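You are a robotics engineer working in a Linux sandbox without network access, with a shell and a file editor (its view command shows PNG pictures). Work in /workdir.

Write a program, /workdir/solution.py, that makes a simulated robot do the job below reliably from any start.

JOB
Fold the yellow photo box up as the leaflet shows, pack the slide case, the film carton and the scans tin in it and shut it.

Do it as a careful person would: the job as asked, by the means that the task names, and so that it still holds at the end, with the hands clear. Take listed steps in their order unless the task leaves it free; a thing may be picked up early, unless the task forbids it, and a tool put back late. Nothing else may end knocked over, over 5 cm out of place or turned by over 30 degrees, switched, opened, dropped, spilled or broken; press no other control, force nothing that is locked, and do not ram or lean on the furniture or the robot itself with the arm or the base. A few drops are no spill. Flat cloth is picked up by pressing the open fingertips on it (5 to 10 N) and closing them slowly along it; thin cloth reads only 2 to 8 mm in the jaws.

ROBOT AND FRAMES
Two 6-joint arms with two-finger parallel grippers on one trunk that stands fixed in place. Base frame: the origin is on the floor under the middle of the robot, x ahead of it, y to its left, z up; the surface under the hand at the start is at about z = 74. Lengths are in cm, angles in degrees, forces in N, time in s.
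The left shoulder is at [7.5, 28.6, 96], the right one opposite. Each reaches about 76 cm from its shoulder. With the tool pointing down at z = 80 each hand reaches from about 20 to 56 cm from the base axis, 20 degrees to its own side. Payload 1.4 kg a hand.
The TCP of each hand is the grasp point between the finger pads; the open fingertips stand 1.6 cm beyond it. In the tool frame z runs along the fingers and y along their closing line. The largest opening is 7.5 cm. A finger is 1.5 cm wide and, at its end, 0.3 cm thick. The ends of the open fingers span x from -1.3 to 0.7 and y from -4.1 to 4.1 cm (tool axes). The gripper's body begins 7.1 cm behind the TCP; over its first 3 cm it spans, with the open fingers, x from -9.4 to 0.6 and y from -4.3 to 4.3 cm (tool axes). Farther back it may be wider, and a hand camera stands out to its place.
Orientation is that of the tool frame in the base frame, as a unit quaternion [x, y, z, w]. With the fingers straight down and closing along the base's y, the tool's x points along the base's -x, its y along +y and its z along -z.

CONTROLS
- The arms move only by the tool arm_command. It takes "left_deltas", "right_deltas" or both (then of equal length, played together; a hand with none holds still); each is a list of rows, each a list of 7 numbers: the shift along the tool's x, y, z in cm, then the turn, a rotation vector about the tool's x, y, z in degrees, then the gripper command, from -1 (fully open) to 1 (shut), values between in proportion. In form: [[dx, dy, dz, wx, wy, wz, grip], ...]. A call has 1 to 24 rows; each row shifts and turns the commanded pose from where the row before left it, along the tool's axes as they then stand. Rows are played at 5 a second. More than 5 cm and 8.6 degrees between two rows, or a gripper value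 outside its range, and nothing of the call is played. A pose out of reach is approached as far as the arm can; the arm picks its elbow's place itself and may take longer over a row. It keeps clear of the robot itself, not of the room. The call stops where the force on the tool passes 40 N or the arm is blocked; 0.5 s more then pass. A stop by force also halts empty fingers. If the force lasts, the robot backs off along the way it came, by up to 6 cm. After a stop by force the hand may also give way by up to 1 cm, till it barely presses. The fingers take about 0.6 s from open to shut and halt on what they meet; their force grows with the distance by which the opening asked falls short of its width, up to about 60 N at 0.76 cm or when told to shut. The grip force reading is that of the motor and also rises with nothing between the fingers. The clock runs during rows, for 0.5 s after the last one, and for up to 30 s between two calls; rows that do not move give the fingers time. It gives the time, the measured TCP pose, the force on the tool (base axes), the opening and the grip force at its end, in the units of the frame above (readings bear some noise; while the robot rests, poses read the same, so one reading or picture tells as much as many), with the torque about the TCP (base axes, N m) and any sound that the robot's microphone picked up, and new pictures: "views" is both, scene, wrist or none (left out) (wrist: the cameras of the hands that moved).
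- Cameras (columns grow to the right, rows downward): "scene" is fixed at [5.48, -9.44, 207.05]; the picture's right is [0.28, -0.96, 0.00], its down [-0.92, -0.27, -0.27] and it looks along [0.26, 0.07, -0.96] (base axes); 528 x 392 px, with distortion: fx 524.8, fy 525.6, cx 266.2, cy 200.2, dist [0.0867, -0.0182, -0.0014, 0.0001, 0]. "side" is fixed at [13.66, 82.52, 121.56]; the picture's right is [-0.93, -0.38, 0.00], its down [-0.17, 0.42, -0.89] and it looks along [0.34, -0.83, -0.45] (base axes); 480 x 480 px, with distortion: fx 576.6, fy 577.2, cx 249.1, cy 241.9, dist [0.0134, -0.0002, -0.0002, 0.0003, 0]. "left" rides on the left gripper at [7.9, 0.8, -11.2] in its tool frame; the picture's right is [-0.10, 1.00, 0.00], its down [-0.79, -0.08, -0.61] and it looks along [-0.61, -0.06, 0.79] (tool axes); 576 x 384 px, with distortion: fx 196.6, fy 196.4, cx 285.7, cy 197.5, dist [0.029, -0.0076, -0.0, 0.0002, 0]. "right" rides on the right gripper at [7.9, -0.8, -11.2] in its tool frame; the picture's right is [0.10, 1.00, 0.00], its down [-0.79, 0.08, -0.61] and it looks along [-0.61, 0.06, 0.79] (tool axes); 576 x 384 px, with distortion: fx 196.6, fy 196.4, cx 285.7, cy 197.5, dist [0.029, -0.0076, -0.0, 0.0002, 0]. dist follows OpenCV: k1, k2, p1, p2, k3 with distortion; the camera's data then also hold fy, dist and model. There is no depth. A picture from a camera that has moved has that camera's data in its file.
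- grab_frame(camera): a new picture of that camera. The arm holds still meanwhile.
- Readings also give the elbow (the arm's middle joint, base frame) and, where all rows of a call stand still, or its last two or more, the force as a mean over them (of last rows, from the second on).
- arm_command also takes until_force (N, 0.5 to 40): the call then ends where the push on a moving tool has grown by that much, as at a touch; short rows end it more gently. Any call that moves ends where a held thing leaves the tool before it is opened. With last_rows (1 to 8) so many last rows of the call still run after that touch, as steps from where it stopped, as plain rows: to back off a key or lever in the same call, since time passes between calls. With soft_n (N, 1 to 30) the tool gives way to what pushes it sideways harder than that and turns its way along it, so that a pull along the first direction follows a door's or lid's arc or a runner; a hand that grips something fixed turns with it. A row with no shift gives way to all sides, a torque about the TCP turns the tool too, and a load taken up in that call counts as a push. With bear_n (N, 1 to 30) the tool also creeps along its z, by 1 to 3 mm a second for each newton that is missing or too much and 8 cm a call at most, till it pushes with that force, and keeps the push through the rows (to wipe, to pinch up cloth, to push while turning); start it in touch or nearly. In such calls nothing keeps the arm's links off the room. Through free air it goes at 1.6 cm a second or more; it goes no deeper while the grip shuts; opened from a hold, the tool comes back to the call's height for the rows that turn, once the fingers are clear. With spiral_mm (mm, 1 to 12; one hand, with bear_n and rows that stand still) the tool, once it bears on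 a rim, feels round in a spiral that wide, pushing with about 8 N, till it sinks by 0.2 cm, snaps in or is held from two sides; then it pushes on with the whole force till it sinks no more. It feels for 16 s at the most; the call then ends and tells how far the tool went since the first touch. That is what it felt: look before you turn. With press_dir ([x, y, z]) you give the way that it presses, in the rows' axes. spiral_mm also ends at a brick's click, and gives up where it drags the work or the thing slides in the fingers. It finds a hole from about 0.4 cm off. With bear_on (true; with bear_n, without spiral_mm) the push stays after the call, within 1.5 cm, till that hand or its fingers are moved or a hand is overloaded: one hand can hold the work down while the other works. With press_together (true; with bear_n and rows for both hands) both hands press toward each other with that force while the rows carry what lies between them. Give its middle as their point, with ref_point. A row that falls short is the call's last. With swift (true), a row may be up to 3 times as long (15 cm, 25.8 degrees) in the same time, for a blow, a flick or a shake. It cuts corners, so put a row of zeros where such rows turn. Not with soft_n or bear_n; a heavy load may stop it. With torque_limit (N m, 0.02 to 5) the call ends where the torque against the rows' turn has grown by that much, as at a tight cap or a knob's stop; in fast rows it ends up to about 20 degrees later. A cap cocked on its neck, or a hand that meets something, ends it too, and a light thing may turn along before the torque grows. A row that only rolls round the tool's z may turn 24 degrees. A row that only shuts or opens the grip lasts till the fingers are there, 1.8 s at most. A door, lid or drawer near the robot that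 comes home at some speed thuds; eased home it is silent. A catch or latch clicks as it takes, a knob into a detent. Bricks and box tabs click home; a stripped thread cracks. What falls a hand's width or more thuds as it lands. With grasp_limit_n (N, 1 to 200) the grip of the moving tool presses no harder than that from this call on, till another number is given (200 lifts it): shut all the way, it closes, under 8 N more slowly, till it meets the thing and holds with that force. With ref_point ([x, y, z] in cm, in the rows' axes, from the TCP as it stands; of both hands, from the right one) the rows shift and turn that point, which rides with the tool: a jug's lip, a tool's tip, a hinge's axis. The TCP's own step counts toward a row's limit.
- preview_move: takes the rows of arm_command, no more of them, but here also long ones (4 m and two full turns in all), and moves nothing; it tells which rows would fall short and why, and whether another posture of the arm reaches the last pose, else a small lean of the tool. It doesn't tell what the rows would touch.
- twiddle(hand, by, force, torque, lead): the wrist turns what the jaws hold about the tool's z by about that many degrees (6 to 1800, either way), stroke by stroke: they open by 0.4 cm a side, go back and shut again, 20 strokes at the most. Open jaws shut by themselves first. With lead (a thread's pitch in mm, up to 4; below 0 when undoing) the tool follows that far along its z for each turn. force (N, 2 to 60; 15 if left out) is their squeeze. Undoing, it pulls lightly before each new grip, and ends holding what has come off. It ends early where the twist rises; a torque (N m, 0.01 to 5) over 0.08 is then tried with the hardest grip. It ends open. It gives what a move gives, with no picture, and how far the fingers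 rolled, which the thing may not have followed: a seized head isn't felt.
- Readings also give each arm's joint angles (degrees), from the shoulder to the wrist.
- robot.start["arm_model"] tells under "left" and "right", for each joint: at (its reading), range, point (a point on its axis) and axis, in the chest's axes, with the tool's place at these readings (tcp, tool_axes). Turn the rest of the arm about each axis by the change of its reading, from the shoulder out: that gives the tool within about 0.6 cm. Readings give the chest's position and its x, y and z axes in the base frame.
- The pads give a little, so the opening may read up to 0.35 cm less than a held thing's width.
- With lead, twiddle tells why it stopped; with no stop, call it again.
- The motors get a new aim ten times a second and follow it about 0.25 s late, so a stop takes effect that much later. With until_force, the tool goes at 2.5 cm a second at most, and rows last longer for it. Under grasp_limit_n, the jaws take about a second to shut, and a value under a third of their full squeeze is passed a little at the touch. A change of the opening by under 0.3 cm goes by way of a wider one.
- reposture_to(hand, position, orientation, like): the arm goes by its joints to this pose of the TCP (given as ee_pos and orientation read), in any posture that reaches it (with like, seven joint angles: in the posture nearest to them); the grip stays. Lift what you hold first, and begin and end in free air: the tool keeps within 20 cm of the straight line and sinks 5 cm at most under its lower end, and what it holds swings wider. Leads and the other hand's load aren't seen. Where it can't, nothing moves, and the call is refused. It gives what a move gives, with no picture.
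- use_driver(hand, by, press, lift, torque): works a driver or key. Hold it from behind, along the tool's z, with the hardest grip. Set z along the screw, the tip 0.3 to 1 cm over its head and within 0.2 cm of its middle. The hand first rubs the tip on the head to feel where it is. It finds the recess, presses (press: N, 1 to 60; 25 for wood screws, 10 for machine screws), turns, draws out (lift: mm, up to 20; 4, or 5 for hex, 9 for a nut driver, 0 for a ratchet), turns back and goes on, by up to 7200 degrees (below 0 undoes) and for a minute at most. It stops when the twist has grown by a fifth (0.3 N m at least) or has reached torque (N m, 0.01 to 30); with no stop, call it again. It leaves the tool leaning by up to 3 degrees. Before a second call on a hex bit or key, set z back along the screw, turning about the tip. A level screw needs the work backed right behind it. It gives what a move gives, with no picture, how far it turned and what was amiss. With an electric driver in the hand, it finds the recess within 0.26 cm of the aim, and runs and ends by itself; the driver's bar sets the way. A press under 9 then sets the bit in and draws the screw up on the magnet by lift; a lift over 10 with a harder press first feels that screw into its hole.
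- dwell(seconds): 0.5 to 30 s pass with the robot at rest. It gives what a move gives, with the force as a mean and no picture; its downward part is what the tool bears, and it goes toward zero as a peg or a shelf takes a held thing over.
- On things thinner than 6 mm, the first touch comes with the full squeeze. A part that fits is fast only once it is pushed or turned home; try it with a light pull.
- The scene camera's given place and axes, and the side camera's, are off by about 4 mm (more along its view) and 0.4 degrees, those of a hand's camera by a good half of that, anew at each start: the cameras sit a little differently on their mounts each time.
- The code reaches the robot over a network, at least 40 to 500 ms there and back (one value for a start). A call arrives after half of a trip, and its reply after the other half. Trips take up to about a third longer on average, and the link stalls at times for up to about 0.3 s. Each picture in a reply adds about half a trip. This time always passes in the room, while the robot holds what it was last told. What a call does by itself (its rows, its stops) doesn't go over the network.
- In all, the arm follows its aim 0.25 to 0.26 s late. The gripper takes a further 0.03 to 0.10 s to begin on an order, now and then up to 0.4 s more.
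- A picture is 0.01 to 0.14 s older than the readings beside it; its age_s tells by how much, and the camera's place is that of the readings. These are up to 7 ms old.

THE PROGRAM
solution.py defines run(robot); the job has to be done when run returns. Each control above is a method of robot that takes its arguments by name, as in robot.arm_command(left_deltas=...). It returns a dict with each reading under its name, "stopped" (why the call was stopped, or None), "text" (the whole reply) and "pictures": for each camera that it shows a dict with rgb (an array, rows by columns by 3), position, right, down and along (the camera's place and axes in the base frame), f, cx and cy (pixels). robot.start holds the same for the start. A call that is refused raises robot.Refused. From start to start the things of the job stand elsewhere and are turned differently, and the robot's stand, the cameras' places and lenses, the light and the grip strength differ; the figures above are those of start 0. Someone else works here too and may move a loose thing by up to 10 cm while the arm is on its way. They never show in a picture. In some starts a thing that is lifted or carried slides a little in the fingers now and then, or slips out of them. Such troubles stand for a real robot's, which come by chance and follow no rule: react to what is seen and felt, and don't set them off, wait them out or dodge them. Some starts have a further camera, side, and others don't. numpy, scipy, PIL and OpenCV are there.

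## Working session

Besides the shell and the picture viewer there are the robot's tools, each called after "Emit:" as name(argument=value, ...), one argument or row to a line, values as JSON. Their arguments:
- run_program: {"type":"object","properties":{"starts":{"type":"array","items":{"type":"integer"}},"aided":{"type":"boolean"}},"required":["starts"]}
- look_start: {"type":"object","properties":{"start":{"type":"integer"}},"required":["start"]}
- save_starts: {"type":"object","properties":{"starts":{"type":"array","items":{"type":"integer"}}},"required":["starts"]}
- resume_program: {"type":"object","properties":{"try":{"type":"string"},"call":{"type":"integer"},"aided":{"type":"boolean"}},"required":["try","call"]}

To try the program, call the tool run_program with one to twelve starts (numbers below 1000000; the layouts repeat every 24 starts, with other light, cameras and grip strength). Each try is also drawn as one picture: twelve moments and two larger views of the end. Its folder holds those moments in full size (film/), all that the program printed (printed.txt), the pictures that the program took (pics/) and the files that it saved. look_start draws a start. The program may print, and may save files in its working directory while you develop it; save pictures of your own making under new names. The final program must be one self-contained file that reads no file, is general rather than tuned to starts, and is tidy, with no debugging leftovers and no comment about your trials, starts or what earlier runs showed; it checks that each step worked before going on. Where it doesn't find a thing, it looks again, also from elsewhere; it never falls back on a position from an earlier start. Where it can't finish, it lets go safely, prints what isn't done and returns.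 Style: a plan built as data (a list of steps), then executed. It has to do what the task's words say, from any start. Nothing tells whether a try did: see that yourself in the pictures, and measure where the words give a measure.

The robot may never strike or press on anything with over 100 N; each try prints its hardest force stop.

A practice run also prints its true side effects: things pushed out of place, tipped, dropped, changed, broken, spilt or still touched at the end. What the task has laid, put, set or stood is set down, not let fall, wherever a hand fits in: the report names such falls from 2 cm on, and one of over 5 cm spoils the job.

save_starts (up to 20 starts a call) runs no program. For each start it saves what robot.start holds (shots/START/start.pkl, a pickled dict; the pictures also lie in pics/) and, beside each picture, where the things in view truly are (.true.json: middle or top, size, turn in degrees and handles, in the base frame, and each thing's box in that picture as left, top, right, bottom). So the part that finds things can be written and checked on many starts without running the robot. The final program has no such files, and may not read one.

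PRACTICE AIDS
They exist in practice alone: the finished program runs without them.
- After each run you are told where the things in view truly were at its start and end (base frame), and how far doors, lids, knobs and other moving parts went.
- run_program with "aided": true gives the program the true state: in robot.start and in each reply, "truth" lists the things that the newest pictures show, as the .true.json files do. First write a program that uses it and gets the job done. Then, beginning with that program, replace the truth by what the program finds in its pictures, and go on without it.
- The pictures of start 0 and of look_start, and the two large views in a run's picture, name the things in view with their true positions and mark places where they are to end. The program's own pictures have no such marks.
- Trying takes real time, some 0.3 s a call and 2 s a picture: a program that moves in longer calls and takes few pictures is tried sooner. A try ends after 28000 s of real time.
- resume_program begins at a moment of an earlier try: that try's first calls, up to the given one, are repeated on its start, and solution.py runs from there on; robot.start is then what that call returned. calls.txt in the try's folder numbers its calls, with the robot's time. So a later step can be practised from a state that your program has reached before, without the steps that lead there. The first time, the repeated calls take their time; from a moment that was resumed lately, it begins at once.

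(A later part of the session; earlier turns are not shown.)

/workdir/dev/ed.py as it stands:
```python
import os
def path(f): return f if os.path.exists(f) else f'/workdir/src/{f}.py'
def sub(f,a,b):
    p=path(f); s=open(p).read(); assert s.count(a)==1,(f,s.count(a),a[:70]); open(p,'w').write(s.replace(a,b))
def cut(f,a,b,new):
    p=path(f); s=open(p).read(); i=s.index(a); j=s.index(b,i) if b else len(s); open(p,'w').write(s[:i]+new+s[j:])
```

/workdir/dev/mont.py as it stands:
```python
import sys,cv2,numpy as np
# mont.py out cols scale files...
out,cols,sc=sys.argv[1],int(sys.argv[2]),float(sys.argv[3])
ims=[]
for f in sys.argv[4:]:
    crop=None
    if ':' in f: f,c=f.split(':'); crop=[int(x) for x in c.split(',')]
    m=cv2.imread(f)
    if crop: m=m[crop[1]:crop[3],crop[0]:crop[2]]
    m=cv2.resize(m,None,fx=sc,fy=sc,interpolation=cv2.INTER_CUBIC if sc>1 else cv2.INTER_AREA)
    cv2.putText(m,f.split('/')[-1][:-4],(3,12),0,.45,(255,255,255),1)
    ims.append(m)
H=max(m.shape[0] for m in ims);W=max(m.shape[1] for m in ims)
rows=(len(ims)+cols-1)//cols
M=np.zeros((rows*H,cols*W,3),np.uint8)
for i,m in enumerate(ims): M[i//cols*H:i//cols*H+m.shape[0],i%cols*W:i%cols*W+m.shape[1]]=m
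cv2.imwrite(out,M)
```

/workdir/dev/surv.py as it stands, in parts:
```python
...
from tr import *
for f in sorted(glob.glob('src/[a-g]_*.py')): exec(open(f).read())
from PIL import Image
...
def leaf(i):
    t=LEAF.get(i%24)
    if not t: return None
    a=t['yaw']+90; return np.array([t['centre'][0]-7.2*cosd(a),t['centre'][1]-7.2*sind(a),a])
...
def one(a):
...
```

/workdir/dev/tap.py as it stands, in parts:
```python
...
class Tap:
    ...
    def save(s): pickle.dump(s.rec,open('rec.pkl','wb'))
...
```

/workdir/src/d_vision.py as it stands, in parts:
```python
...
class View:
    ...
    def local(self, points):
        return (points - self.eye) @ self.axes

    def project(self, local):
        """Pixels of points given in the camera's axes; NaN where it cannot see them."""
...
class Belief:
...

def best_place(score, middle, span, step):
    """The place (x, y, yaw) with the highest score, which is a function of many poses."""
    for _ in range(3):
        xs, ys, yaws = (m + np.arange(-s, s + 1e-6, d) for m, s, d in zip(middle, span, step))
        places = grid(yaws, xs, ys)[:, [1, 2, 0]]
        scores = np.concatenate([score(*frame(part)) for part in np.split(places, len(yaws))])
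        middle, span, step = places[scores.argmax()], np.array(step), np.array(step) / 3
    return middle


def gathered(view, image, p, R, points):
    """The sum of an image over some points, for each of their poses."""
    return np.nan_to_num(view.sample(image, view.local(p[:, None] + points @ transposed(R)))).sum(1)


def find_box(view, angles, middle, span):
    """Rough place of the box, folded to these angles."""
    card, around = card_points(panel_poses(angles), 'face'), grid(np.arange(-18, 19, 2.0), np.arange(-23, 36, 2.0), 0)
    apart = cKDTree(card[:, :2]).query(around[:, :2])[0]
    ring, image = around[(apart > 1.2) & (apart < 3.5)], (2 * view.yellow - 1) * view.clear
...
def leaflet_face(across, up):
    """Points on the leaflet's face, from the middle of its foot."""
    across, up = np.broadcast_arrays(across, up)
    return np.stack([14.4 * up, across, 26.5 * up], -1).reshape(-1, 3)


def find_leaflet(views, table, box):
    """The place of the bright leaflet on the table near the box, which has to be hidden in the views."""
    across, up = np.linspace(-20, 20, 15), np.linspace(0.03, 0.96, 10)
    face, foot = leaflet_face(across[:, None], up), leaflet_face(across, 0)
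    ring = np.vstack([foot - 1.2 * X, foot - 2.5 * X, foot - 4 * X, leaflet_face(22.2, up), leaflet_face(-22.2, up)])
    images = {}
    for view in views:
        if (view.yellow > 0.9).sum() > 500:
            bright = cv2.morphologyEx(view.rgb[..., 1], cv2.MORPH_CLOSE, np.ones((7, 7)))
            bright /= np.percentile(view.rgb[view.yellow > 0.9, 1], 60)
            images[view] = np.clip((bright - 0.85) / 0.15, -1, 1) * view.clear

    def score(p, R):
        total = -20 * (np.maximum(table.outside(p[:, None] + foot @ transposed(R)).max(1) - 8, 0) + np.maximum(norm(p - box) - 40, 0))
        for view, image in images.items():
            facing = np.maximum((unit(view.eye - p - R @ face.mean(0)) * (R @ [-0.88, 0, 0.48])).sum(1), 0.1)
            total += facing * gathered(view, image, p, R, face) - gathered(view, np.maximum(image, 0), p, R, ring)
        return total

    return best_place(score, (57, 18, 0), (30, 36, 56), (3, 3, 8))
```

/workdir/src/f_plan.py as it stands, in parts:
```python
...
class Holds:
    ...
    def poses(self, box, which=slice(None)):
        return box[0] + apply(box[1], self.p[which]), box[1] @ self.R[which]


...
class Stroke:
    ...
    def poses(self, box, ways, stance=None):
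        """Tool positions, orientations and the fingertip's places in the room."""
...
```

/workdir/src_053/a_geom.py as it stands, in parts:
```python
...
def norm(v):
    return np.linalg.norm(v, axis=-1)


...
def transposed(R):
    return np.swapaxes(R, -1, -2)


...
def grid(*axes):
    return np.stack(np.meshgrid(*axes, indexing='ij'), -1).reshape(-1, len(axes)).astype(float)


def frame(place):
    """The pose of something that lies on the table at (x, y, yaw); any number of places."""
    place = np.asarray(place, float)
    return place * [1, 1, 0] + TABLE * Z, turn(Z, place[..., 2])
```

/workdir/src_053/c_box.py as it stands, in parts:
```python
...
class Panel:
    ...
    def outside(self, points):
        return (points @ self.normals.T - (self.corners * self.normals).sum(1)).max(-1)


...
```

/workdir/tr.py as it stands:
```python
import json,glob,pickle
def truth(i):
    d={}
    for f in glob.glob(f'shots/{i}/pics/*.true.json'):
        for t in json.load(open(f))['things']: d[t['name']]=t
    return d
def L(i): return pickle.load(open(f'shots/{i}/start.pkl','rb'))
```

```bash
cd /workdir && cp -r src src_053b && python3 - <<'E'
import sys; sys.path.insert(0,'dev')
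from ed import sub,cut
cut('src/d_vision.py','def best_place','def gathered','''def best_place(score, middle, span, step):
    """The place (x, y, yaw) with the highest score, which is a function of many poses."""
    def rate(middle, span, step):
        xs, ys, yaws = (m + np.arange(-s, s + 1e-6, d) for m, s, d in zip(middle, span, step))
        places = grid(yaws, xs, ys)[:, [1, 2, 0]]
        return places, np.concatenate([score(*frame(part)) for part in np.split(places, len(yaws))])

    (rough, merits), step, peaks = rate(middle, span, step), np.array(step), []
    for _ in range(5):
        best = rough[merits.argmax()]
        merits[norm((rough - best) / step) < 2] = -np.inf
        for size in (step, step / 3):
            places, scores = rate(best, size, size / 3)
            best = places[scores.argmax()]
        peaks.append((scores.max(), best))
    return max(peaks, key=lambda peak: peak[0])[1]


''')
sub('src/d_vision.py',"""        total = -20 * (np.maximum(table.outside(p[:, None] + foot @ transposed(R)).max(1) - 8, 0) + np.maximum(norm(p - box) - 40, 0))
""","""        astray = table.outside(p[:, None] + foot @ transposed(R))
        total = -20 * (np.maximum(astray.min(1) - 4, 0) + np.maximum(norm(p - box) - 40, 0)) - 2 * np.maximum(astray.max(1) - 8, 0)
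""")
E
sed -n '/^def best_place/,/^def gathered/p' src/d_vision.py | tail -5; ls shots | tr '\n' ' '; time python3 dev/surv.py 1042 1054
```

```text
        peaks.append((scores.max(), best))
    return max(peaks, key=lambda peak: peak[0])[1]


def gathered(view, image, p, R, points):
0 1 10 1000 1001 1002 1003 1004 1005 1006 1007 1008 1009 1010 1011 1012 1013 1014 1015 1016 1017 1018 1019 1020 1021 1022 1023 1024 1025 1026 1027 1028 1029 1030 1031 1032 1033 1034 1035 1036 1037 1038 1039 1040 1041 1042 1043 1044 1045 1046 1047 1054 1069 1078 1093 11 1102 1117 1126 1141 1150 1165 1174 12 13 14 15 16 17 18 19 2 20 21 22 23 3 4 5 6 7 8 9 1042 10  [0.1 -0.5 0.6] s0.96 l0.96 r0.99 leaf [63.3 24.3 38.2] edge [19, 17, 15]
1054 22  [-0.5 -0.4 -0.1] s0.87 l0.96 r0.98 leaf e[15.8 -9.7 1.6] LEAF edge [40, 16, 25]
real	0m9.422s
user	0m10.878s
sys	0m0.336s
```

```bash
cd /workdir && (python3 dev/surv.py $(ls shots | sort -n | awk 'NR%2==0') > /tmp/s1.txt 2>&1 &  python3 dev/surv.py $(ls shots | sort -n | awk 'NR%2==1') > /tmp/s2.txt 2>&1; wait); cat /tmp/s1.txt /tmp/s2.txt | sort -k2,2n -k1,1n | sed 's/s0\..*leaf/ leaf/' | cut -c1-110
```

```text
0 0  [0.1 -0.2 -0.7]  leaf [61.3 10.0 -3.6] edge [23, 23, 23] ? ? ?
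1008 0  [0.1 -0.3 -0.6]  leaf [62.0 12.0 -5.3] edge [23, 26, 31] ?
1032 0  [0.2 -0.2 -0.4]  leaf [61.3 9.7 -3.6] edge [22, 22, 22]
1 1  [0.2 0.2 0.4]  leaf [64.7 20.0 2.7] edge [28, 28, 28]
1009 1  [0.2 0.1 -0.1]  leaf [65.0 20.7 0.9] edge [28, 28, 28] ?
1033 1  [-0.0 -0.1 0.2]  leaf [64.3 20.3 0.9] edge [28, 28, 28] ?
2 2  [0.1 0.0 0.3]  leaf [60.7 16.0 -8.9] edge [0, 18, 18] ? ?
1010 2  [0.3 -0.0 0.2]  leaf [62.3 16.3 -9.8] edge [20, 19, 19] ? ?
1034 2  [-0.0 0.3 -0.0]  leaf [60.7 15.7 -4.4] edge [22, 18, 18] ? ?
3 3  [0.1 -0.3 -0.3]  leaf [65.7 18.3 8.0] edge [27, 27, 27] ? ?
1011 3  [-0.0 -0.2 -0.6]  leaf [66.3 18.0 8.9] edge [28, 28, 28]
1035 3  [0.1 -0.3 -0.6]  leaf [66.3 18.0 8.0] edge [29, 29, 29]
4 4  [0.2 0.1 -0.8]  leaf [80.7 8.3 -2.7] edge [36, 34, 34] ?
1012 4  [-0.1 -0.1 -0.6]  leaf [80.0 7.3 -2.7] edge [33, 33, 33]
1036 4  [0.1 -0.2 -0.3]  leaf [79.3 8.0 -2.7] edge [33, 33, 33]
5 5  [0.1 -0.2 -0.7]  leaf [69.7 -0.7 4.4] edge [23, 23, 23]
1013 5  [-0.1 -0.1 -0.4]  leaf [69.0 -1.0 5.3] edge [22, 22, 22]
1037 5  [0.1 -0.5 -0.7]  leaf [70.0 -1.7 4.4] edge [23, 23, 23]
6 6  [0.2 -0.0 -0.5]  leaf [54.7 6.3 1.8] edge [34, 27, 19] ?
1014 6  [0.8 0.2 -0.5]  leaf [54.3 5.7 2.7] edge [19, 17, 16]
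1038 6  [0.3 -0.2 -0.5]  leaf [54.7 5.3 2.7] edge [20, 18, 15] ? ?
7 7  [-0.2 -0.3 -0.5]  leaf [65.3 31.3 8.9] edge [22, 22, 22]
1015 7  [0.4 -0.1 -0.4]  leaf [66.3 32.7 6.2] edge [24, 24, 24]
1039 7  [0.0 -0.3 -0.5]  leaf [66.0 31.7 8.0] edge [23, 23, 23]
8 8  [-0.0 -0.4 0.3]  leaf [72.3 24.7 -0.9] edge [32, 32, 32]
1016 8  [0.0 -0.1 -0.0]  leaf [72.7 24.3 -0.9] edge [33, 33, 33]
1040 8  [-0.1 -0.3 0.2]  leaf [72.7 24.3 -0.0] edge [32, 32, 32]
9 9  [0.2 0.2 -0.3]  leaf [61.3 22.3 -5.3] edge [23, 23, 23]
1017 9  [-0.2 -0.1 -0.5]  leaf [61.0 22.0 -5.3] edge [19, 16, 14]
1041 9  [0.0 0.5 -0.1]  leaf [61.3 23.7 -4.4] edge [22, 22, 22]
10 10  [0.3 -0.4 0.4]  leaf [54.7 11.7 -6.2] edge [19, 17, 15]
1018 10  [0.2 -0.1 -0.0]  leaf [54.3 12.3 -7.1] edge [14, 14, 14]
1042 10  [0.1 -0.5 0.6]  leaf [63.3 24.3 38.2] edge [19, 17, 15]
11 11  [-0.0 -0.5 0.6]  leaf [68.0 11.0 1.8] edge [28, 28, 28] ?
1019 11  [0.0 -0.2 0.4]  leaf [67.7 11.3 0.9] edge [27, 27, 27] ?
1043 11  [-0.1 -0.1 0.6]  leaf [68.0 13.0 0.9] edge [28, 28, 28] ?
12 12  [0.1 -0.3 -0.1]  leaf [62.0 11.3 1.8] edge [18, 18, 18] ?
1020 12  [0.1 -0.0 -0.2]  leaf [62.0 11.0 3.6] edge [18, 17, 17]
1044 12  [0.1 -0.4 -0.4]  leaf [62.3 11.7 1.8] edge [18, 18, 18] ?
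13 13  [0.4 0.2 0.4]  leaf e[-2.2 -0.6 0.2] edge [25, 18, 16] ? ? ?
1021 13  [0.1 0.1 0.4]  leaf e[-2.5 -0.6 1.1] edge [19, 18, 18] ? ?
1045 13  [0.3 -0.2 0.2]  leaf e[-1.1 0.3 -0.7] edge [17, 16, 15] ? ?
1069 13  [0.5 -0.0 0.1]  leaf e[-1.2 -0.7 0.2] edge [19, 19, 19] ? ?
1093 13  [0.0 -0.2 0.3]  leaf e[-1.5 -0.7 1.1] edge [18, 18, 18] ? ?
1117 13  [-0.1 -0.0 0.3]  leaf e[-2.8 -0.2 -1.6] edge [12, 12, 12]
1141 13  [0.1 -0.4 0.4]  leaf e[-1.5 -0.7 -1.6] edge [18, 16, 14] ? ?
1165 13  [0.1 -0.1 0.6]  leaf e[-2.2 -0.9 1.1] edge [18, 18, 18] ? ?
14 14  [0.4 -0.2 -0.3]  leaf [60.7 15.3 -0.9] edge [18, 18, 20] ? ?
1022 14  [0.4 -0.3 -0.1]  leaf [60.3 14.3 -0.0] edge [19, 19, 20] ?
1046 14  [0.2 -0.1 -0.0]  leaf [59.3 15.0 -2.7] edge [18, 18, 18] ? ?
15 15  [0.1 0.1 -0.1]  leaf [76.3 8.3 -7.1] edge [33, 33, 33] ?
1023 15  [0.3 -0.1 -0.5]  leaf [76.0 7.0 -8.0] edge [32, 32, 33]
1047 15  [0.2 -0.2 -0.7]  leaf [76.3 7.7 -8.9] edge [33, 33, 33] ?
16 16  [-0.0 0.2 -0.6]  leaf [62.7 9.3 7.1] edge [21, 17, 17]
1000 16  [0.2 -0.2 -0.3]  leaf [62.7 8.7 8.9] edge [20, 18, 18] ? ? ?
1024 16  [0.2 -0.2 -0.1]  leaf [63.3 8.3 8.0] edge [21, 18, 18] ? ? ?
17 17  [0.4 -0.4 -0.4]  leaf [60.3 12.3 -3.6] edge [19, 19, 19]
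1001 17  [0.3 0.0 0.1]  leaf [59.7 12.3 -2.7] edge [20, 19, 18]
1025 17  [0.0 -0.2 -0.3]  leaf [59.0 13.0 -3.6] edge [18, 18, 18] ? ?
18 18  [0.5 -0.0 -0.6]  leaf [67.0 17.3 -9.8] edge [23, 23, 23] ? ?
1002 18  [0.3 0.1 -0.0]  leaf [66.0 16.7 -7.1] edge [23, 23, 23]
1026 18  [0.2 0.3 -0.1]  leaf [65.3 17.0 -7.1] edge [23, 23, 27]
19 19  [0.5 -0.1 -0.1]  leaf [57.3 30.0 16.9] edge [18, 18, 18]
1003 19  [0.3 0.5 -0.2]  leaf [56.7 31.0 14.2] edge [25, 18, 18] ? ?
1027 19  [-0.1 -0.1 -0.0]  leaf [56.0 30.0 16.9] edge [23, 16, 14]
20 20  [0.1 0.9 -0.5]  leaf [58.3 17.0 1.8] edge [18, 18, 18]
1004 20 BAD [-0.4 -0.4 3.4]  leaf [58.7 16.0 1.8] edge [26, 18, 18] ? ?
1028 20  [-0.1 -0.1 0.8]  leaf [57.3 14.7 6.2] edge [20, 19, 19] ? ?
21 21  [0.3 0.0 0.4]  leaf [57.0 15.7 -1.8] edge [18, 18, 18] ?
1005 21  [0.3 0.1 -0.0]  leaf [57.0 16.7 -4.4] edge [19, 19, 25] ? ?
1029 21  [0.0 0.3 -0.3]  leaf [56.7 17.0 -3.6] edge [18, 18, 17] ? ?
22 22  [-0.4 -0.1 0.1]  leaf e[-3.1 -0.7 2.4] LEAF edge [41, 17, 12]
1006 22  [-0.4 -0.2 -0.4]  leaf e[-2.9 -1.0 1.6] edge [41, 19, 15]
1030 22  [0.3 -0.1 -0.4]  leaf e[-2.4 -0.9 0.7] edge [42, 18, 13]
1054 22  [-0.5 -0.4 -0.1]  leaf e[15.8 -9.7 1.6] LEAF edge [40, 16, 25]
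1078 22  [-0.1 -0.5 0.2]  leaf e[-2.6 -1.2 2.4] edge [42, 17, 12]
1102 22  [-0.1 -0.0 -0.4]  leaf e[-2.2 -0.7 -0.2] edge [42, 17, 11]
1126 22  [0.1 -0.4 -0.4]  leaf e[-2.8 -1.4 1.6] LEAF edge [42, 17, 12]
1150 22  [-0.0 -0.3 0.2]  leaf e[-2.6 -0.7 2.4] edge [0, 17, 13] ?
1174 22  [0.0 0.6 -0.3]  leaf e[-1.7 0.3 2.4] edge [44, 19, 13] ?
23 23  [0.3 0.3 -0.1]  leaf [63.0 10.0 -0.9] edge [21, 20, 18] ?
1007 23  [0.2 -0.1 -0.3]  leaf [62.7 8.0 -0.9] edge [21, 21, 21] ?
1031 23  [0.1 -0.2 -0.1]  leaf [62.7 8.7 -0.9] edge [18, 18, 18] ?
```

```bash
cd /workdir && cat > /tmp/lf.py <<'E'
import sys; sys.path.insert(0,'dev'); sys.argv=sys.argv[:1]+sys.argv[1:]
import surv
from surv import *
import surv as S
ims=[]
for a,true in (('1042',(54.5,12,-6.5)),('1054',None)):
    store={}
    orig=S.best_place
    def bp(score,middle,span,step):
        r=orig(score,middle,span,step)
        if middle==(57,18,0): store['score']=score; store['r']=r
        return r
    S.best_place=bp
    fl=S.find_leaflet
    def fl2(views,table,box): store['views']=views; return fl(views,table,box)
    S.find_leaflet=fl2
    job=one(a); S.best_place=orig; S.find_leaflet=fl
    if true is None: true=leaf(int(a))+[-2.5,-1,1]
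    true=np.array(true,float)
    best=orig(store['score'],true,(3,3,8),(1,1,2))
    print('found',store['r'],store['score'](*frame(store['r'][None])),'true',best,store['score'](*frame(best[None])))
    row=[]
    for v in store['views']:
        im=v.rgb.astype(np.uint8).copy()
        for pl,c in ((store['r'],(255,0,0)),(best,(0,255,0))):
            p,R=frame(pl); pts=p+leaflet_face(np.linspace(-20,20,15)[:,None],np.linspace(.03,.96,10))@R.T
            for x in v.project(v.local(pts)):
                if np.isfinite(x).all(): cv2.circle(im,tuple(int(k) for k in x),2,c,-1)
        row.append(cv2.resize(im,(540,380)))
    ims.append(np.hstack(row))
Image.fromarray(np.vstack(ims)).save('/tmp/lf.png')
E
python3 /tmp/lf.py
```

```text
1042 10  [0.1 -0.5 0.6] s0.96 l0.96 r0.99 leaf [63.3 24.3 38.2] edge [19, 17, 15]
found [63.3 24.3 38.2] [93.7] true [54.6 11.3 -5.6] [90.2]
1054 22  [-0.5 -0.4 -0.1] s0.87 l0.96 r0.98 leaf e[15.8 -9.7 1.6] LEAF edge [40, 16, 25]
found [51.3 50.7 43.6] [27.7] true [31.2 44.5 42.3] [17.4]
```

View /tmp/lf.png

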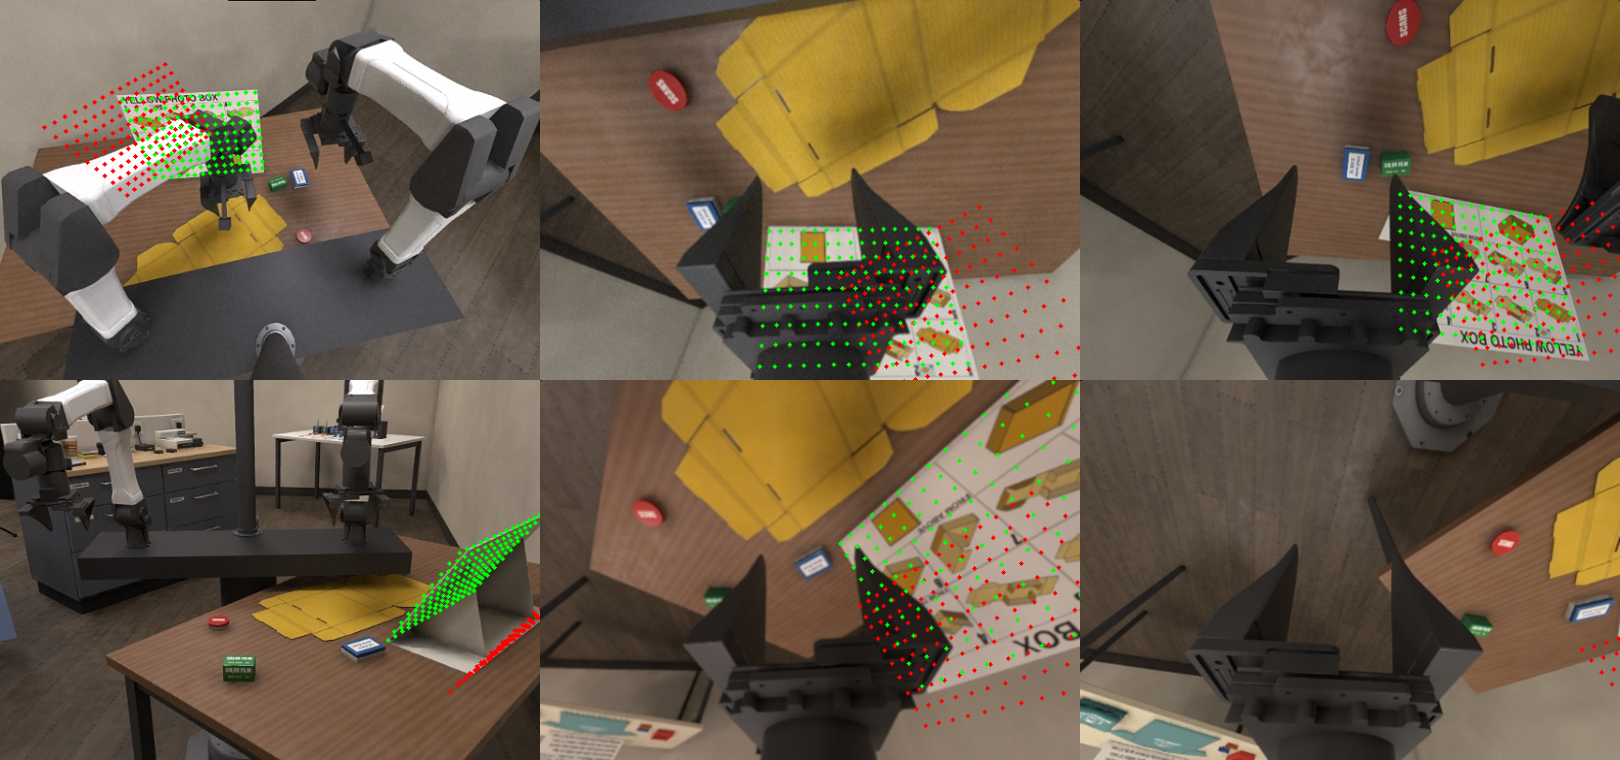

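```bash
cd /workdir && python3 - <<'E'
import sys; sys.path.insert(0,'dev')
from ed import sub,cut
sub('src/d_vision.py',"""    images = {}
    for view in views:
        if (view.yellow > 0.9).sum() > 500:
            bright""","""    drawings = np.vstack([leaflet_face(np.arange(-15, 16, 10)[:, None], [0.44, 0.73]), leaflet_face([-10, 10], 0.15)])
    drawings = (drawings[:, None] + leaflet_face([-1.2, 0, 1.2, 0], [0, 0.04, 0, -0.04])).reshape(-1, 3)
    images = {}
    for view in views:
        if (view.yellow > 0.9).sum() > 500:
            bright""")
sub('src/d_vision.py',"""            total += facing * gathered(view, image, p, R, face) - gathered(view, np.maximum(image, 0), p, R, ring)
""","""            total += facing * (gathered(view, image, p, R, face) + 3 * gathered(view, view.yellow * view.clear, p, R, drawings))
            total -= gathered(view, np.maximum(image, 0), p, R, ring)
""")
sub('src/d_vision.py',"- 2 * np.maximum(astray.max(1) - 8, 0)","- np.maximum(astray.max(1) - 8, 0)")
sub('src/d_vision.py','"""The place of the bright leaflet on','"""The place of the bright leaflet with its yellow drawings, on')
E
python3 /tmp/lf.py;  (python3 dev/surv.py $(ls shots | sort -n | awk 'NR%2==0') > /tmp/s1.txt 2>&1 &  python3 dev/surv.py $(ls shots | sort -n | awk 'NR%2==1') > /tmp/s2.txt 2>&1; wait); cat /tmp/s1.txt /tmp/s2.txt | sort -k2,2n -k1,1n | sed 's/ *\[[^l]*leaf/ /; s/edge.*//' | awk '{if($2!=p){printf "\n%s:",$2;p=$2}; $1="";$2=""; printf "%s",$0}'
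```

```text
1042 10  [0.1 -0.5 0.6] s0.96 l0.96 r0.99 leaf [55.0 12.0 -6.2] edge [19, 17, 15]
found [55.  12.  -6.2] [122.4] true [54.7 11.4 -5.8] [123.]
1054 22  [-0.5 -0.4 -0.1] s0.87 l0.96 r0.98 leaf e[-2.9 -0.5 -2.0] edge [40, 16, 25]
found [31.3 45.  40. ] [57.5] true [31.4 44.7 41.4] [58.5]
  [0.1 -0.2 -0.7] s0.98 l0.97 r0.96 leaf [62.0 9.7 -2.7]  [0.1 -0.3 -0.6] s0.97 l0.98 r0.98 leaf [62.7 10.0 -2.7]  [0.2 -0.2 -0.4] s0.98 l0.98 r0.95 leaf [61.7 9.3 -2.7]
1:  [0.2 0.2 0.4] s0.99 l0.97 r0.97 leaf [64.7 19.7 2.7]  [0.2 0.1 -0.1] s0.99 l0.98 r0.96 leaf [65.0 19.3 2.7]  [-0.0 -0.1 0.2] s0.98 l0.98 r0.96 leaf [65.0 19.7 2.7]
2:  [0.1 0.0 0.3] s0.97 l0.97 r0.98 leaf [61.3 15.7 -7.1]  [0.3 -0.0 0.2] s0.97 l0.97 r0.98 leaf [62.3 16.3 -8.9]  [-0.0 0.3 -0.0] s0.98 l0.98 r0.97 leaf [61.0 16.0 -7.1]
3:  [0.1 -0.3 -0.3] s0.99 l0.96 r0.98 leaf [66.3 18.7 7.1]  [-0.0 -0.2 -0.6] s0.98 l0.97 r0.96 leaf [66.7 17.3 8.9]  [0.1 -0.3 -0.6] s0.98 l0.97 r0.94 leaf [66.7 17.7 8.0]
4:  [0.2 0.1 -0.8] s0.97 l0.97 r0.97 leaf [81.7 8.3 -1.8]  [-0.1 -0.1 -0.6] s0.98 l0.96 r0.97 leaf [80.3 7.3 -0.9]  [0.1 -0.2 -0.3] s0.98 l0.96 r0.98 leaf [79.7 7.7 -0.9]
5:  [0.1 -0.2 -0.7] s0.97 l0.98 r0.97 leaf [69.7 -0.7 4.4]  [-0.1 -0.1 -0.4] s0.99 l0.97 r0.98 leaf [69.3 -1.3 5.3]  [0.1 -0.5 -0.7] s0.97 l0.97 r0.97 leaf [70.3 -2.0 5.3]
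6:  [0.2 -0.0 -0.5] s0.96 l0.94 r0.96 leaf [54.7 6.0 2.7]  [0.8 0.2 -0.5] s0.96 l0.94 r0.94 leaf [55.3 6.3 2.7]  [0.3 -0.2 -0.5] s0.98 l0.93 r0.78 leaf [54.7 5.0 2.7]
7:  [-0.2 -0.3 -0.5] s0.98 l0.98 r0.97 leaf [65.7 31.0 8.9]  [0.4 -0.1 -0.4] s0.97 l0.97 r0.95 leaf [66.7 31.7 8.9]  [0.0 -0.3 -0.5] s0.98 l0.97 r0.98 leaf [66.0 31.7 8.0]
8:  [-0.0 -0.4 0.3] s0.98 l0.98 r0.97 leaf [73.0 24.3 -0.0]  [0.0 -0.1 -0.0] s0.97 l0.96 r0.98 leaf [73.3 24.3 -0.9]  [-0.1 -0.3 0.2] s0.98 l0.97 r0.98 leaf [73.3 23.7 0.9]
9:  [0.2 0.2 -0.3] s0.96 l0.97 r0.97 leaf [61.7 22.3 -5.3]  [-0.2 -0.1 -0.5] s0.98 l0.97 r0.98 leaf [61.3 22.3 -5.3]  [0.0 0.5 -0.1] s0.98 l0.97 r0.96 leaf [61.0 23.3 -4.4]
10:  [0.3 -0.4 0.4] s0.97 l0.94 r0.98 leaf [55.0 11.3 -5.3]  [0.2 -0.1 -0.0] s0.97 l0.96 r0.98 leaf [54.7 12.3 -7.1]  [0.1 -0.5 0.6] s0.96 l0.96 r0.99 leaf [55.0 12.0 -6.2]
11:  [-0.0 -0.5 0.6] s0.98 l0.98 r1.00 leaf [68.0 11.3 0.9]  [0.0 -0.2 0.4] s0.97 l0.98 r0.98 leaf [68.0 11.3 1.8]  [-0.1 -0.1 0.6] s0.98 l0.98 r1.00 leaf [68.7 13.7 -0.0]
12:  [0.1 -0.3 -0.1] s0.99 l0.99 r0.96 leaf [62.0 11.3 1.8]  [0.1 -0.0 -0.2] s0.98 l0.98 r0.96 leaf [62.0 11.0 2.7]  [0.1 -0.4 -0.4] s0.98 l0.98 r0.96 leaf [62.7 11.7 2.7]
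13:  [0.4 0.2 0.4] s0.97 l0.96 r0.96 leaf e[-2.2 -0.6 -0.7]  [0.1 0.1 0.4] s0.94 l0.98 r0.97 leaf e[-1.4 1.0 -0.7]  [0.3 -0.2 0.2] s0.99 l0.97 r0.93 leaf e[-0.5 -0.4 1.1]  [0.5 -0.0 0.1] s0.97 l0.97 r0.97 leaf e[-1.3 -1.0 1.1]  [0.0 -0.2 0.3] s0.97 l0.95 r0.97 leaf e[-1.5 -0.7 1.1]  [-0.1 -0.0 0.3] s0.97 l0.96 r0.97 leaf e[-2.5 -0.2 -1.6]  [0.1 -0.4 0.4] s0.96 l0.96 r0.96 leaf e[-1.3 -1.0 0.2]  [0.1 -0.1 0.6] s0.96 l0.96 r0.97 leaf e[-1.6 -1.0 2.0]
14:  [0.4 -0.2 -0.3] s0.97 l0.97 r0.98 leaf [60.7 15.3 -0.9]  [0.4 -0.3 -0.1] s0.96 l0.96 r0.98 leaf [60.3 14.3 -0.0]  [0.2 -0.1 -0.0] s0.98 l0.98 r0.97 leaf [60.0 14.7 -0.9]
15:  [0.1 0.1 -0.1] s0.99 l0.97 r0.98 leaf [77.3 9.0 -7.1]  [0.3 -0.1 -0.5] s0.98 l0.97 r0.98 leaf [76.7 7.0 -7.1]  [0.2 -0.2 -0.7] s0.98 l0.97 r0.98 leaf [77.0 7.0 -7.1]
16:  [-0.0 0.2 -0.6] s0.98 l0.97 r0.99 leaf [62.7 9.3 7.1]  [0.2 -0.2 -0.3] s0.97 l0.98 r0.97 leaf [64.0 8.3 8.9]  [0.2 -0.2 -0.1] s0.98 l0.97 r0.99 leaf [64.0 7.7 10.7]
17:  [0.4 -0.4 -0.4] s0.99 l0.97 r0.97 leaf [60.3 11.7 -1.8]  [0.3 0.0 0.1] s0.96 l0.98 r0.97 leaf [60.0 11.7 -1.8]  [0.0 -0.2 -0.3] s0.96 l0.97 r0.95 leaf [60.0 12.3 -0.9]
18:  [0.5 -0.0 -0.6] s0.97 l0.97 r0.97 leaf [67.0 17.3 -8.0]  [0.3 0.1 -0.0] s0.97 l0.97 r0.96 leaf [66.0 16.3 -7.1]  [0.2 0.3 -0.1] s0.97 l0.96 r0.98 leaf [65.7 17.0 -7.1]
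19:  [0.5 -0.1 -0.1] s0.96 l0.95 r0.00 leaf [57.3 30.3 16.9]  [0.3 0.5 -0.2] s0.97 l0.97 r0.97 leaf [57.0 31.0 15.1]  [-0.1 -0.1 -0.0] s0.96 l0.96 r0.00 leaf [56.7 30.3 16.9]
20:  [0.1 0.9 -0.5] s0.98 l0.98 r0.97 leaf [58.3 17.0 1.8]  BAD [-0.4 -0.4 3.4] s0.00 l0.98 s0.00 r0.79 leaf [58.3 16.3 3.6]  [-0.1 -0.1 0.8] s0.97 l0.83 r0.96 leaf [57.3 14.7 6.2]
21:  [0.3 0.0 0.4] s0.97 l0.94 r0.97 leaf [57.0 16.0 -1.8]  [0.3 0.1 -0.0] s0.97 l0.95 r0.99 leaf [58.0 16.7 -2.7]  [0.0 0.3 -0.3] s0.96 l0.95 r0.99 leaf [56.7 17.0 -3.6]
22:  [-0.4 -0.1 0.1] s0.97 l0.95 r0.89 leaf e[-3.1 -0.7 2.4] LEAF  [-0.4 -0.2 -0.4] s0.96 l0.97 r0.92 leaf e[-2.9 -1.0 1.6]  [0.3 -0.1 -0.4] s0.96 l0.97 r0.98 leaf e[-2.1 -1.2 1.6]  [-0.5 -0.4 -0.1] s0.87 l0.96 r0.98 leaf e[-2.9 -0.5 -2.0]  [-0.1 -0.5 0.2] s0.96 l0.96 r0.93 leaf e[-2.6 -1.2 2.4]  [-0.1 -0.0 -0.4] s0.96 l0.96 r0.89 leaf e[-2.2 -0.7 -0.2]  [0.1 -0.4 -0.4] s0.94 l0.97 r0.91 leaf e[-2.4 -1.4 0.7]  [-0.0 -0.3 0.2] s0.96 l0.95 r0.91 leaf e[-2.4 -0.9 1.6]  [0.0 0.6 -0.3] s0.95 l0.96 r0.90 leaf e[-1.5 0.1 3.3]
23:  [0.3 0.3 -0.1] s0.96 l0.98 r0.96 leaf [63.3 10.0 -1.8]  [0.2 -0.1 -0.3] s0.94 l0.98 r0.98 leaf [63.0 8.0 -0.9]  [0.1 -0.2 -0.1] s0.97 l0.98 r0.97 leaf [63.0 8.7 -0.9]
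```

```bash
cd /workdir && sed 's#src/\[a-g\]#src_053b/[a-g]#' dev/surv.py > /tmp/surv_b.py && python3 /tmp/surv_b.py 1004 19 1027; python3 dev/surv.py 1004 19 1027; ls shots/1004 shots/1004/pics; python3 dev/mont.py /tmp/m.png 3 1 shots/1004/pics/*scene.png shots/1004/pics/*left.png shots/1004/pics/*right.png
```

```text
1004 20 BAD [-0.4 -0.4 3.4] s0.00 l0.98 s0.00 r0.79 leaf [58.7 16.0 1.8] edge [26, 18, 18] ? ?
19 19  [0.5 -0.1 -0.1] s0.96 l0.95 r0.00 leaf [57.3 30.0 16.9] edge [18, 18, 18]
1027 19  [-0.1 -0.1 -0.0] s0.96 l0.96 r0.00 leaf [56.0 30.0 16.9] edge [23, 16, 14]
1004 20 BAD [-0.4 -0.4 3.4] s0.00 l0.98 s0.00 r0.79 leaf [58.3 16.3 3.6] edge [26, 18, 18] ? ?
19 19  [0.5 -0.1 -0.1] s0.96 l0.95 r0.00 leaf [57.3 30.3 16.9] edge [18, 18, 18]
1027 19  [-0.1 -0.1 -0.0] s0.96 l0.96 r0.00 leaf [56.7 30.3 16.9] edge [23, 16, 14]
shots/1004:
pics
start.pkl

shots/1004/pics:
000_left.json
000_left.png
000_left.true.json
000_right.json
000_right.png
000_right.true.json
000_scene.json
000_scene.png
000_scene.true.json
000_side.json
000_side.png
000_side.true.json
```

View /tmp/m.png

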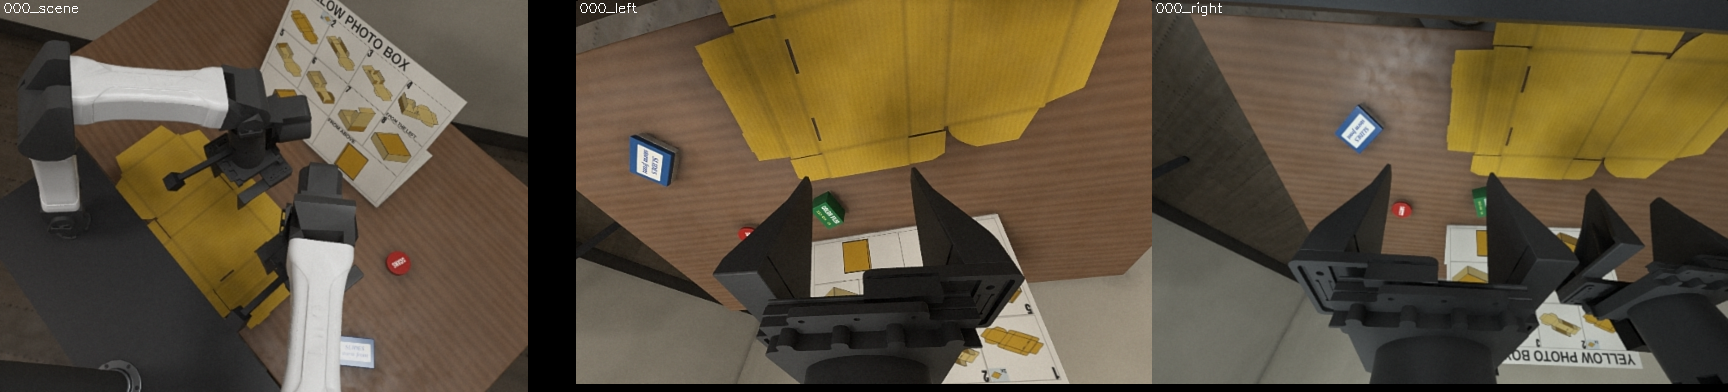

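```bash
cd /workdir && cat dev/mockall.sh; time W=420 dev/mockall.sh 7 22 8 15 1015 1006 4 19 13 6
```

```text
#!/bin/bash
mkdir -p /tmp/mock; echo ${@:-$(seq 0 23)} | tr ' ' '\n' | OMP_NUM_THREADS=1 OPENBLAS_NUM_THREADS=1 xargs -P2 -I{} sh -c 'timeout 280 python3 dev/mock.py {} > /tmp/mock/{}.txt 2>&1'
for i in ${@:-$(seq 0 23)}; do cat /tmp/mock/$i.txt | tr '\n' ' ' | sed 's/The box is folded, packed and shut./OK/; s/Not done.*lid//; s/ 0s / /g; s/fold the //g; s/turn the //g;s/ 7.3//g' | sed "s,The box.*,,; s,place ,,g; s,<\([a-z ]*\)>,<\1,g; s, right,R,g; s, left,L,g; s, 4.8,,g; s, [1-3]s , ,g; s,  *, ,g" | cut -c1-${W:-700}; echo; done
#7 [45 19 -4] <right side up [43 18 -5] Aslr[36 -26] Afil[40 -16] DRAG box [-2 -1 -0] c[43 18 -4] <left side up [38 4 0] 8s Afir[48 -28] Ascr[26 -30] c Pslr Pfir Pscr OK calls 446 sim 887 cpu 26 

#22 [26 21 33] <left side up [40 -2 10] 8s Asll[56 10] Ascr[56 -16] c <roll the inner wall over the ears [31 0 -10] c Psll PfiN Afir[46 -20] Pfir Pscr OK calls 445 sim 882 cpu 24 

#8 [47 21 12] <left side up [49 10 25] Afir[38 -26] Ascr[48 -30] c <right front ear in [43 0 -15] c <left wing up [52 0 15] c <back wall up [43 4 -10] c PslN AslN DRAG slide [-8 -3 0] Aslr[48 -18] Pslr Pfir Pscr OK calls 471 sim 945 cpu 20 

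#15 [48 2 12] <right side up [42 2 0] 9s Afir[40 -36] c <roll the inner wall over the ears [43 0 -15] Ascr[48 -44] c <left wing up [52 0 15] c <back wall up [43 4 -10] c Pslr Pfir Pscr OK calls 453 sim 904 cpu 23 

#1015 [45 19 -4] <right side up [43 18 -5] Aslr[36 -26] Afil[40 -16] DRAG box [-2 -1 -0] c[43 18 -4] <left side up [42 0 0] 6s Afir[48 -28] Ascr[28 -30] c <roll the inner wall over the ears [36 6 -5] c Pslr Pfir Pscr OK calls sim 911 cpu 19 

#1006 [26 21 33] <left side up [38 -4 5] 11s Asll[56 10] Ascr[56 -14] c <roll the inner wall over the ears [31 0 -10] c Psll PfiN Afir[46 -20] Pfir Pscr OK calls 444 sim 880 cpu 22 

#4 [46 7 -10] <right side up [43 4 -10] Ascr[48 -36] DRAG box [-3 -3 0] c <left side up [50 8 25] c <right front ear in [44 -2 -15] Aslr[58 -42] c <left wing up [54 -6 15] c <back wall up [44 4 -10] c Pslr PfiN Afir[42 -26] Pfir Pscr OK calls 476 sim 956 cpu 17 

#19 [32 26 -20] <left side up [37 4 0] 8s Aslr[36 -28] Afir[24 -28] c Pslr Pfir Pscr OK calls 415 sim 822 cpu 18 

#13 [36 14 22] <left back ear in [34 8 5] 6s Afir[40 -26] Ascr[44 -36] c <left wing up [32 4 -5] c Pslr Pfir Pscr OK calls 427 sim 839 cpu 19 

#6 [30 -4 17] <right side up [34 0 15] Aslr[48 -38] DRAG box [4 4 -0] c[34 0 17] <left side up [38 20 5] 9s c <right front ear in [36 8 0] c Pslr Pfir PscN Ascr[40 -26] Pscr OK calls 443 sim 877 cpu 28 

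real	1m58.625s
user	3m27.083s
sys	0m8.346s
```

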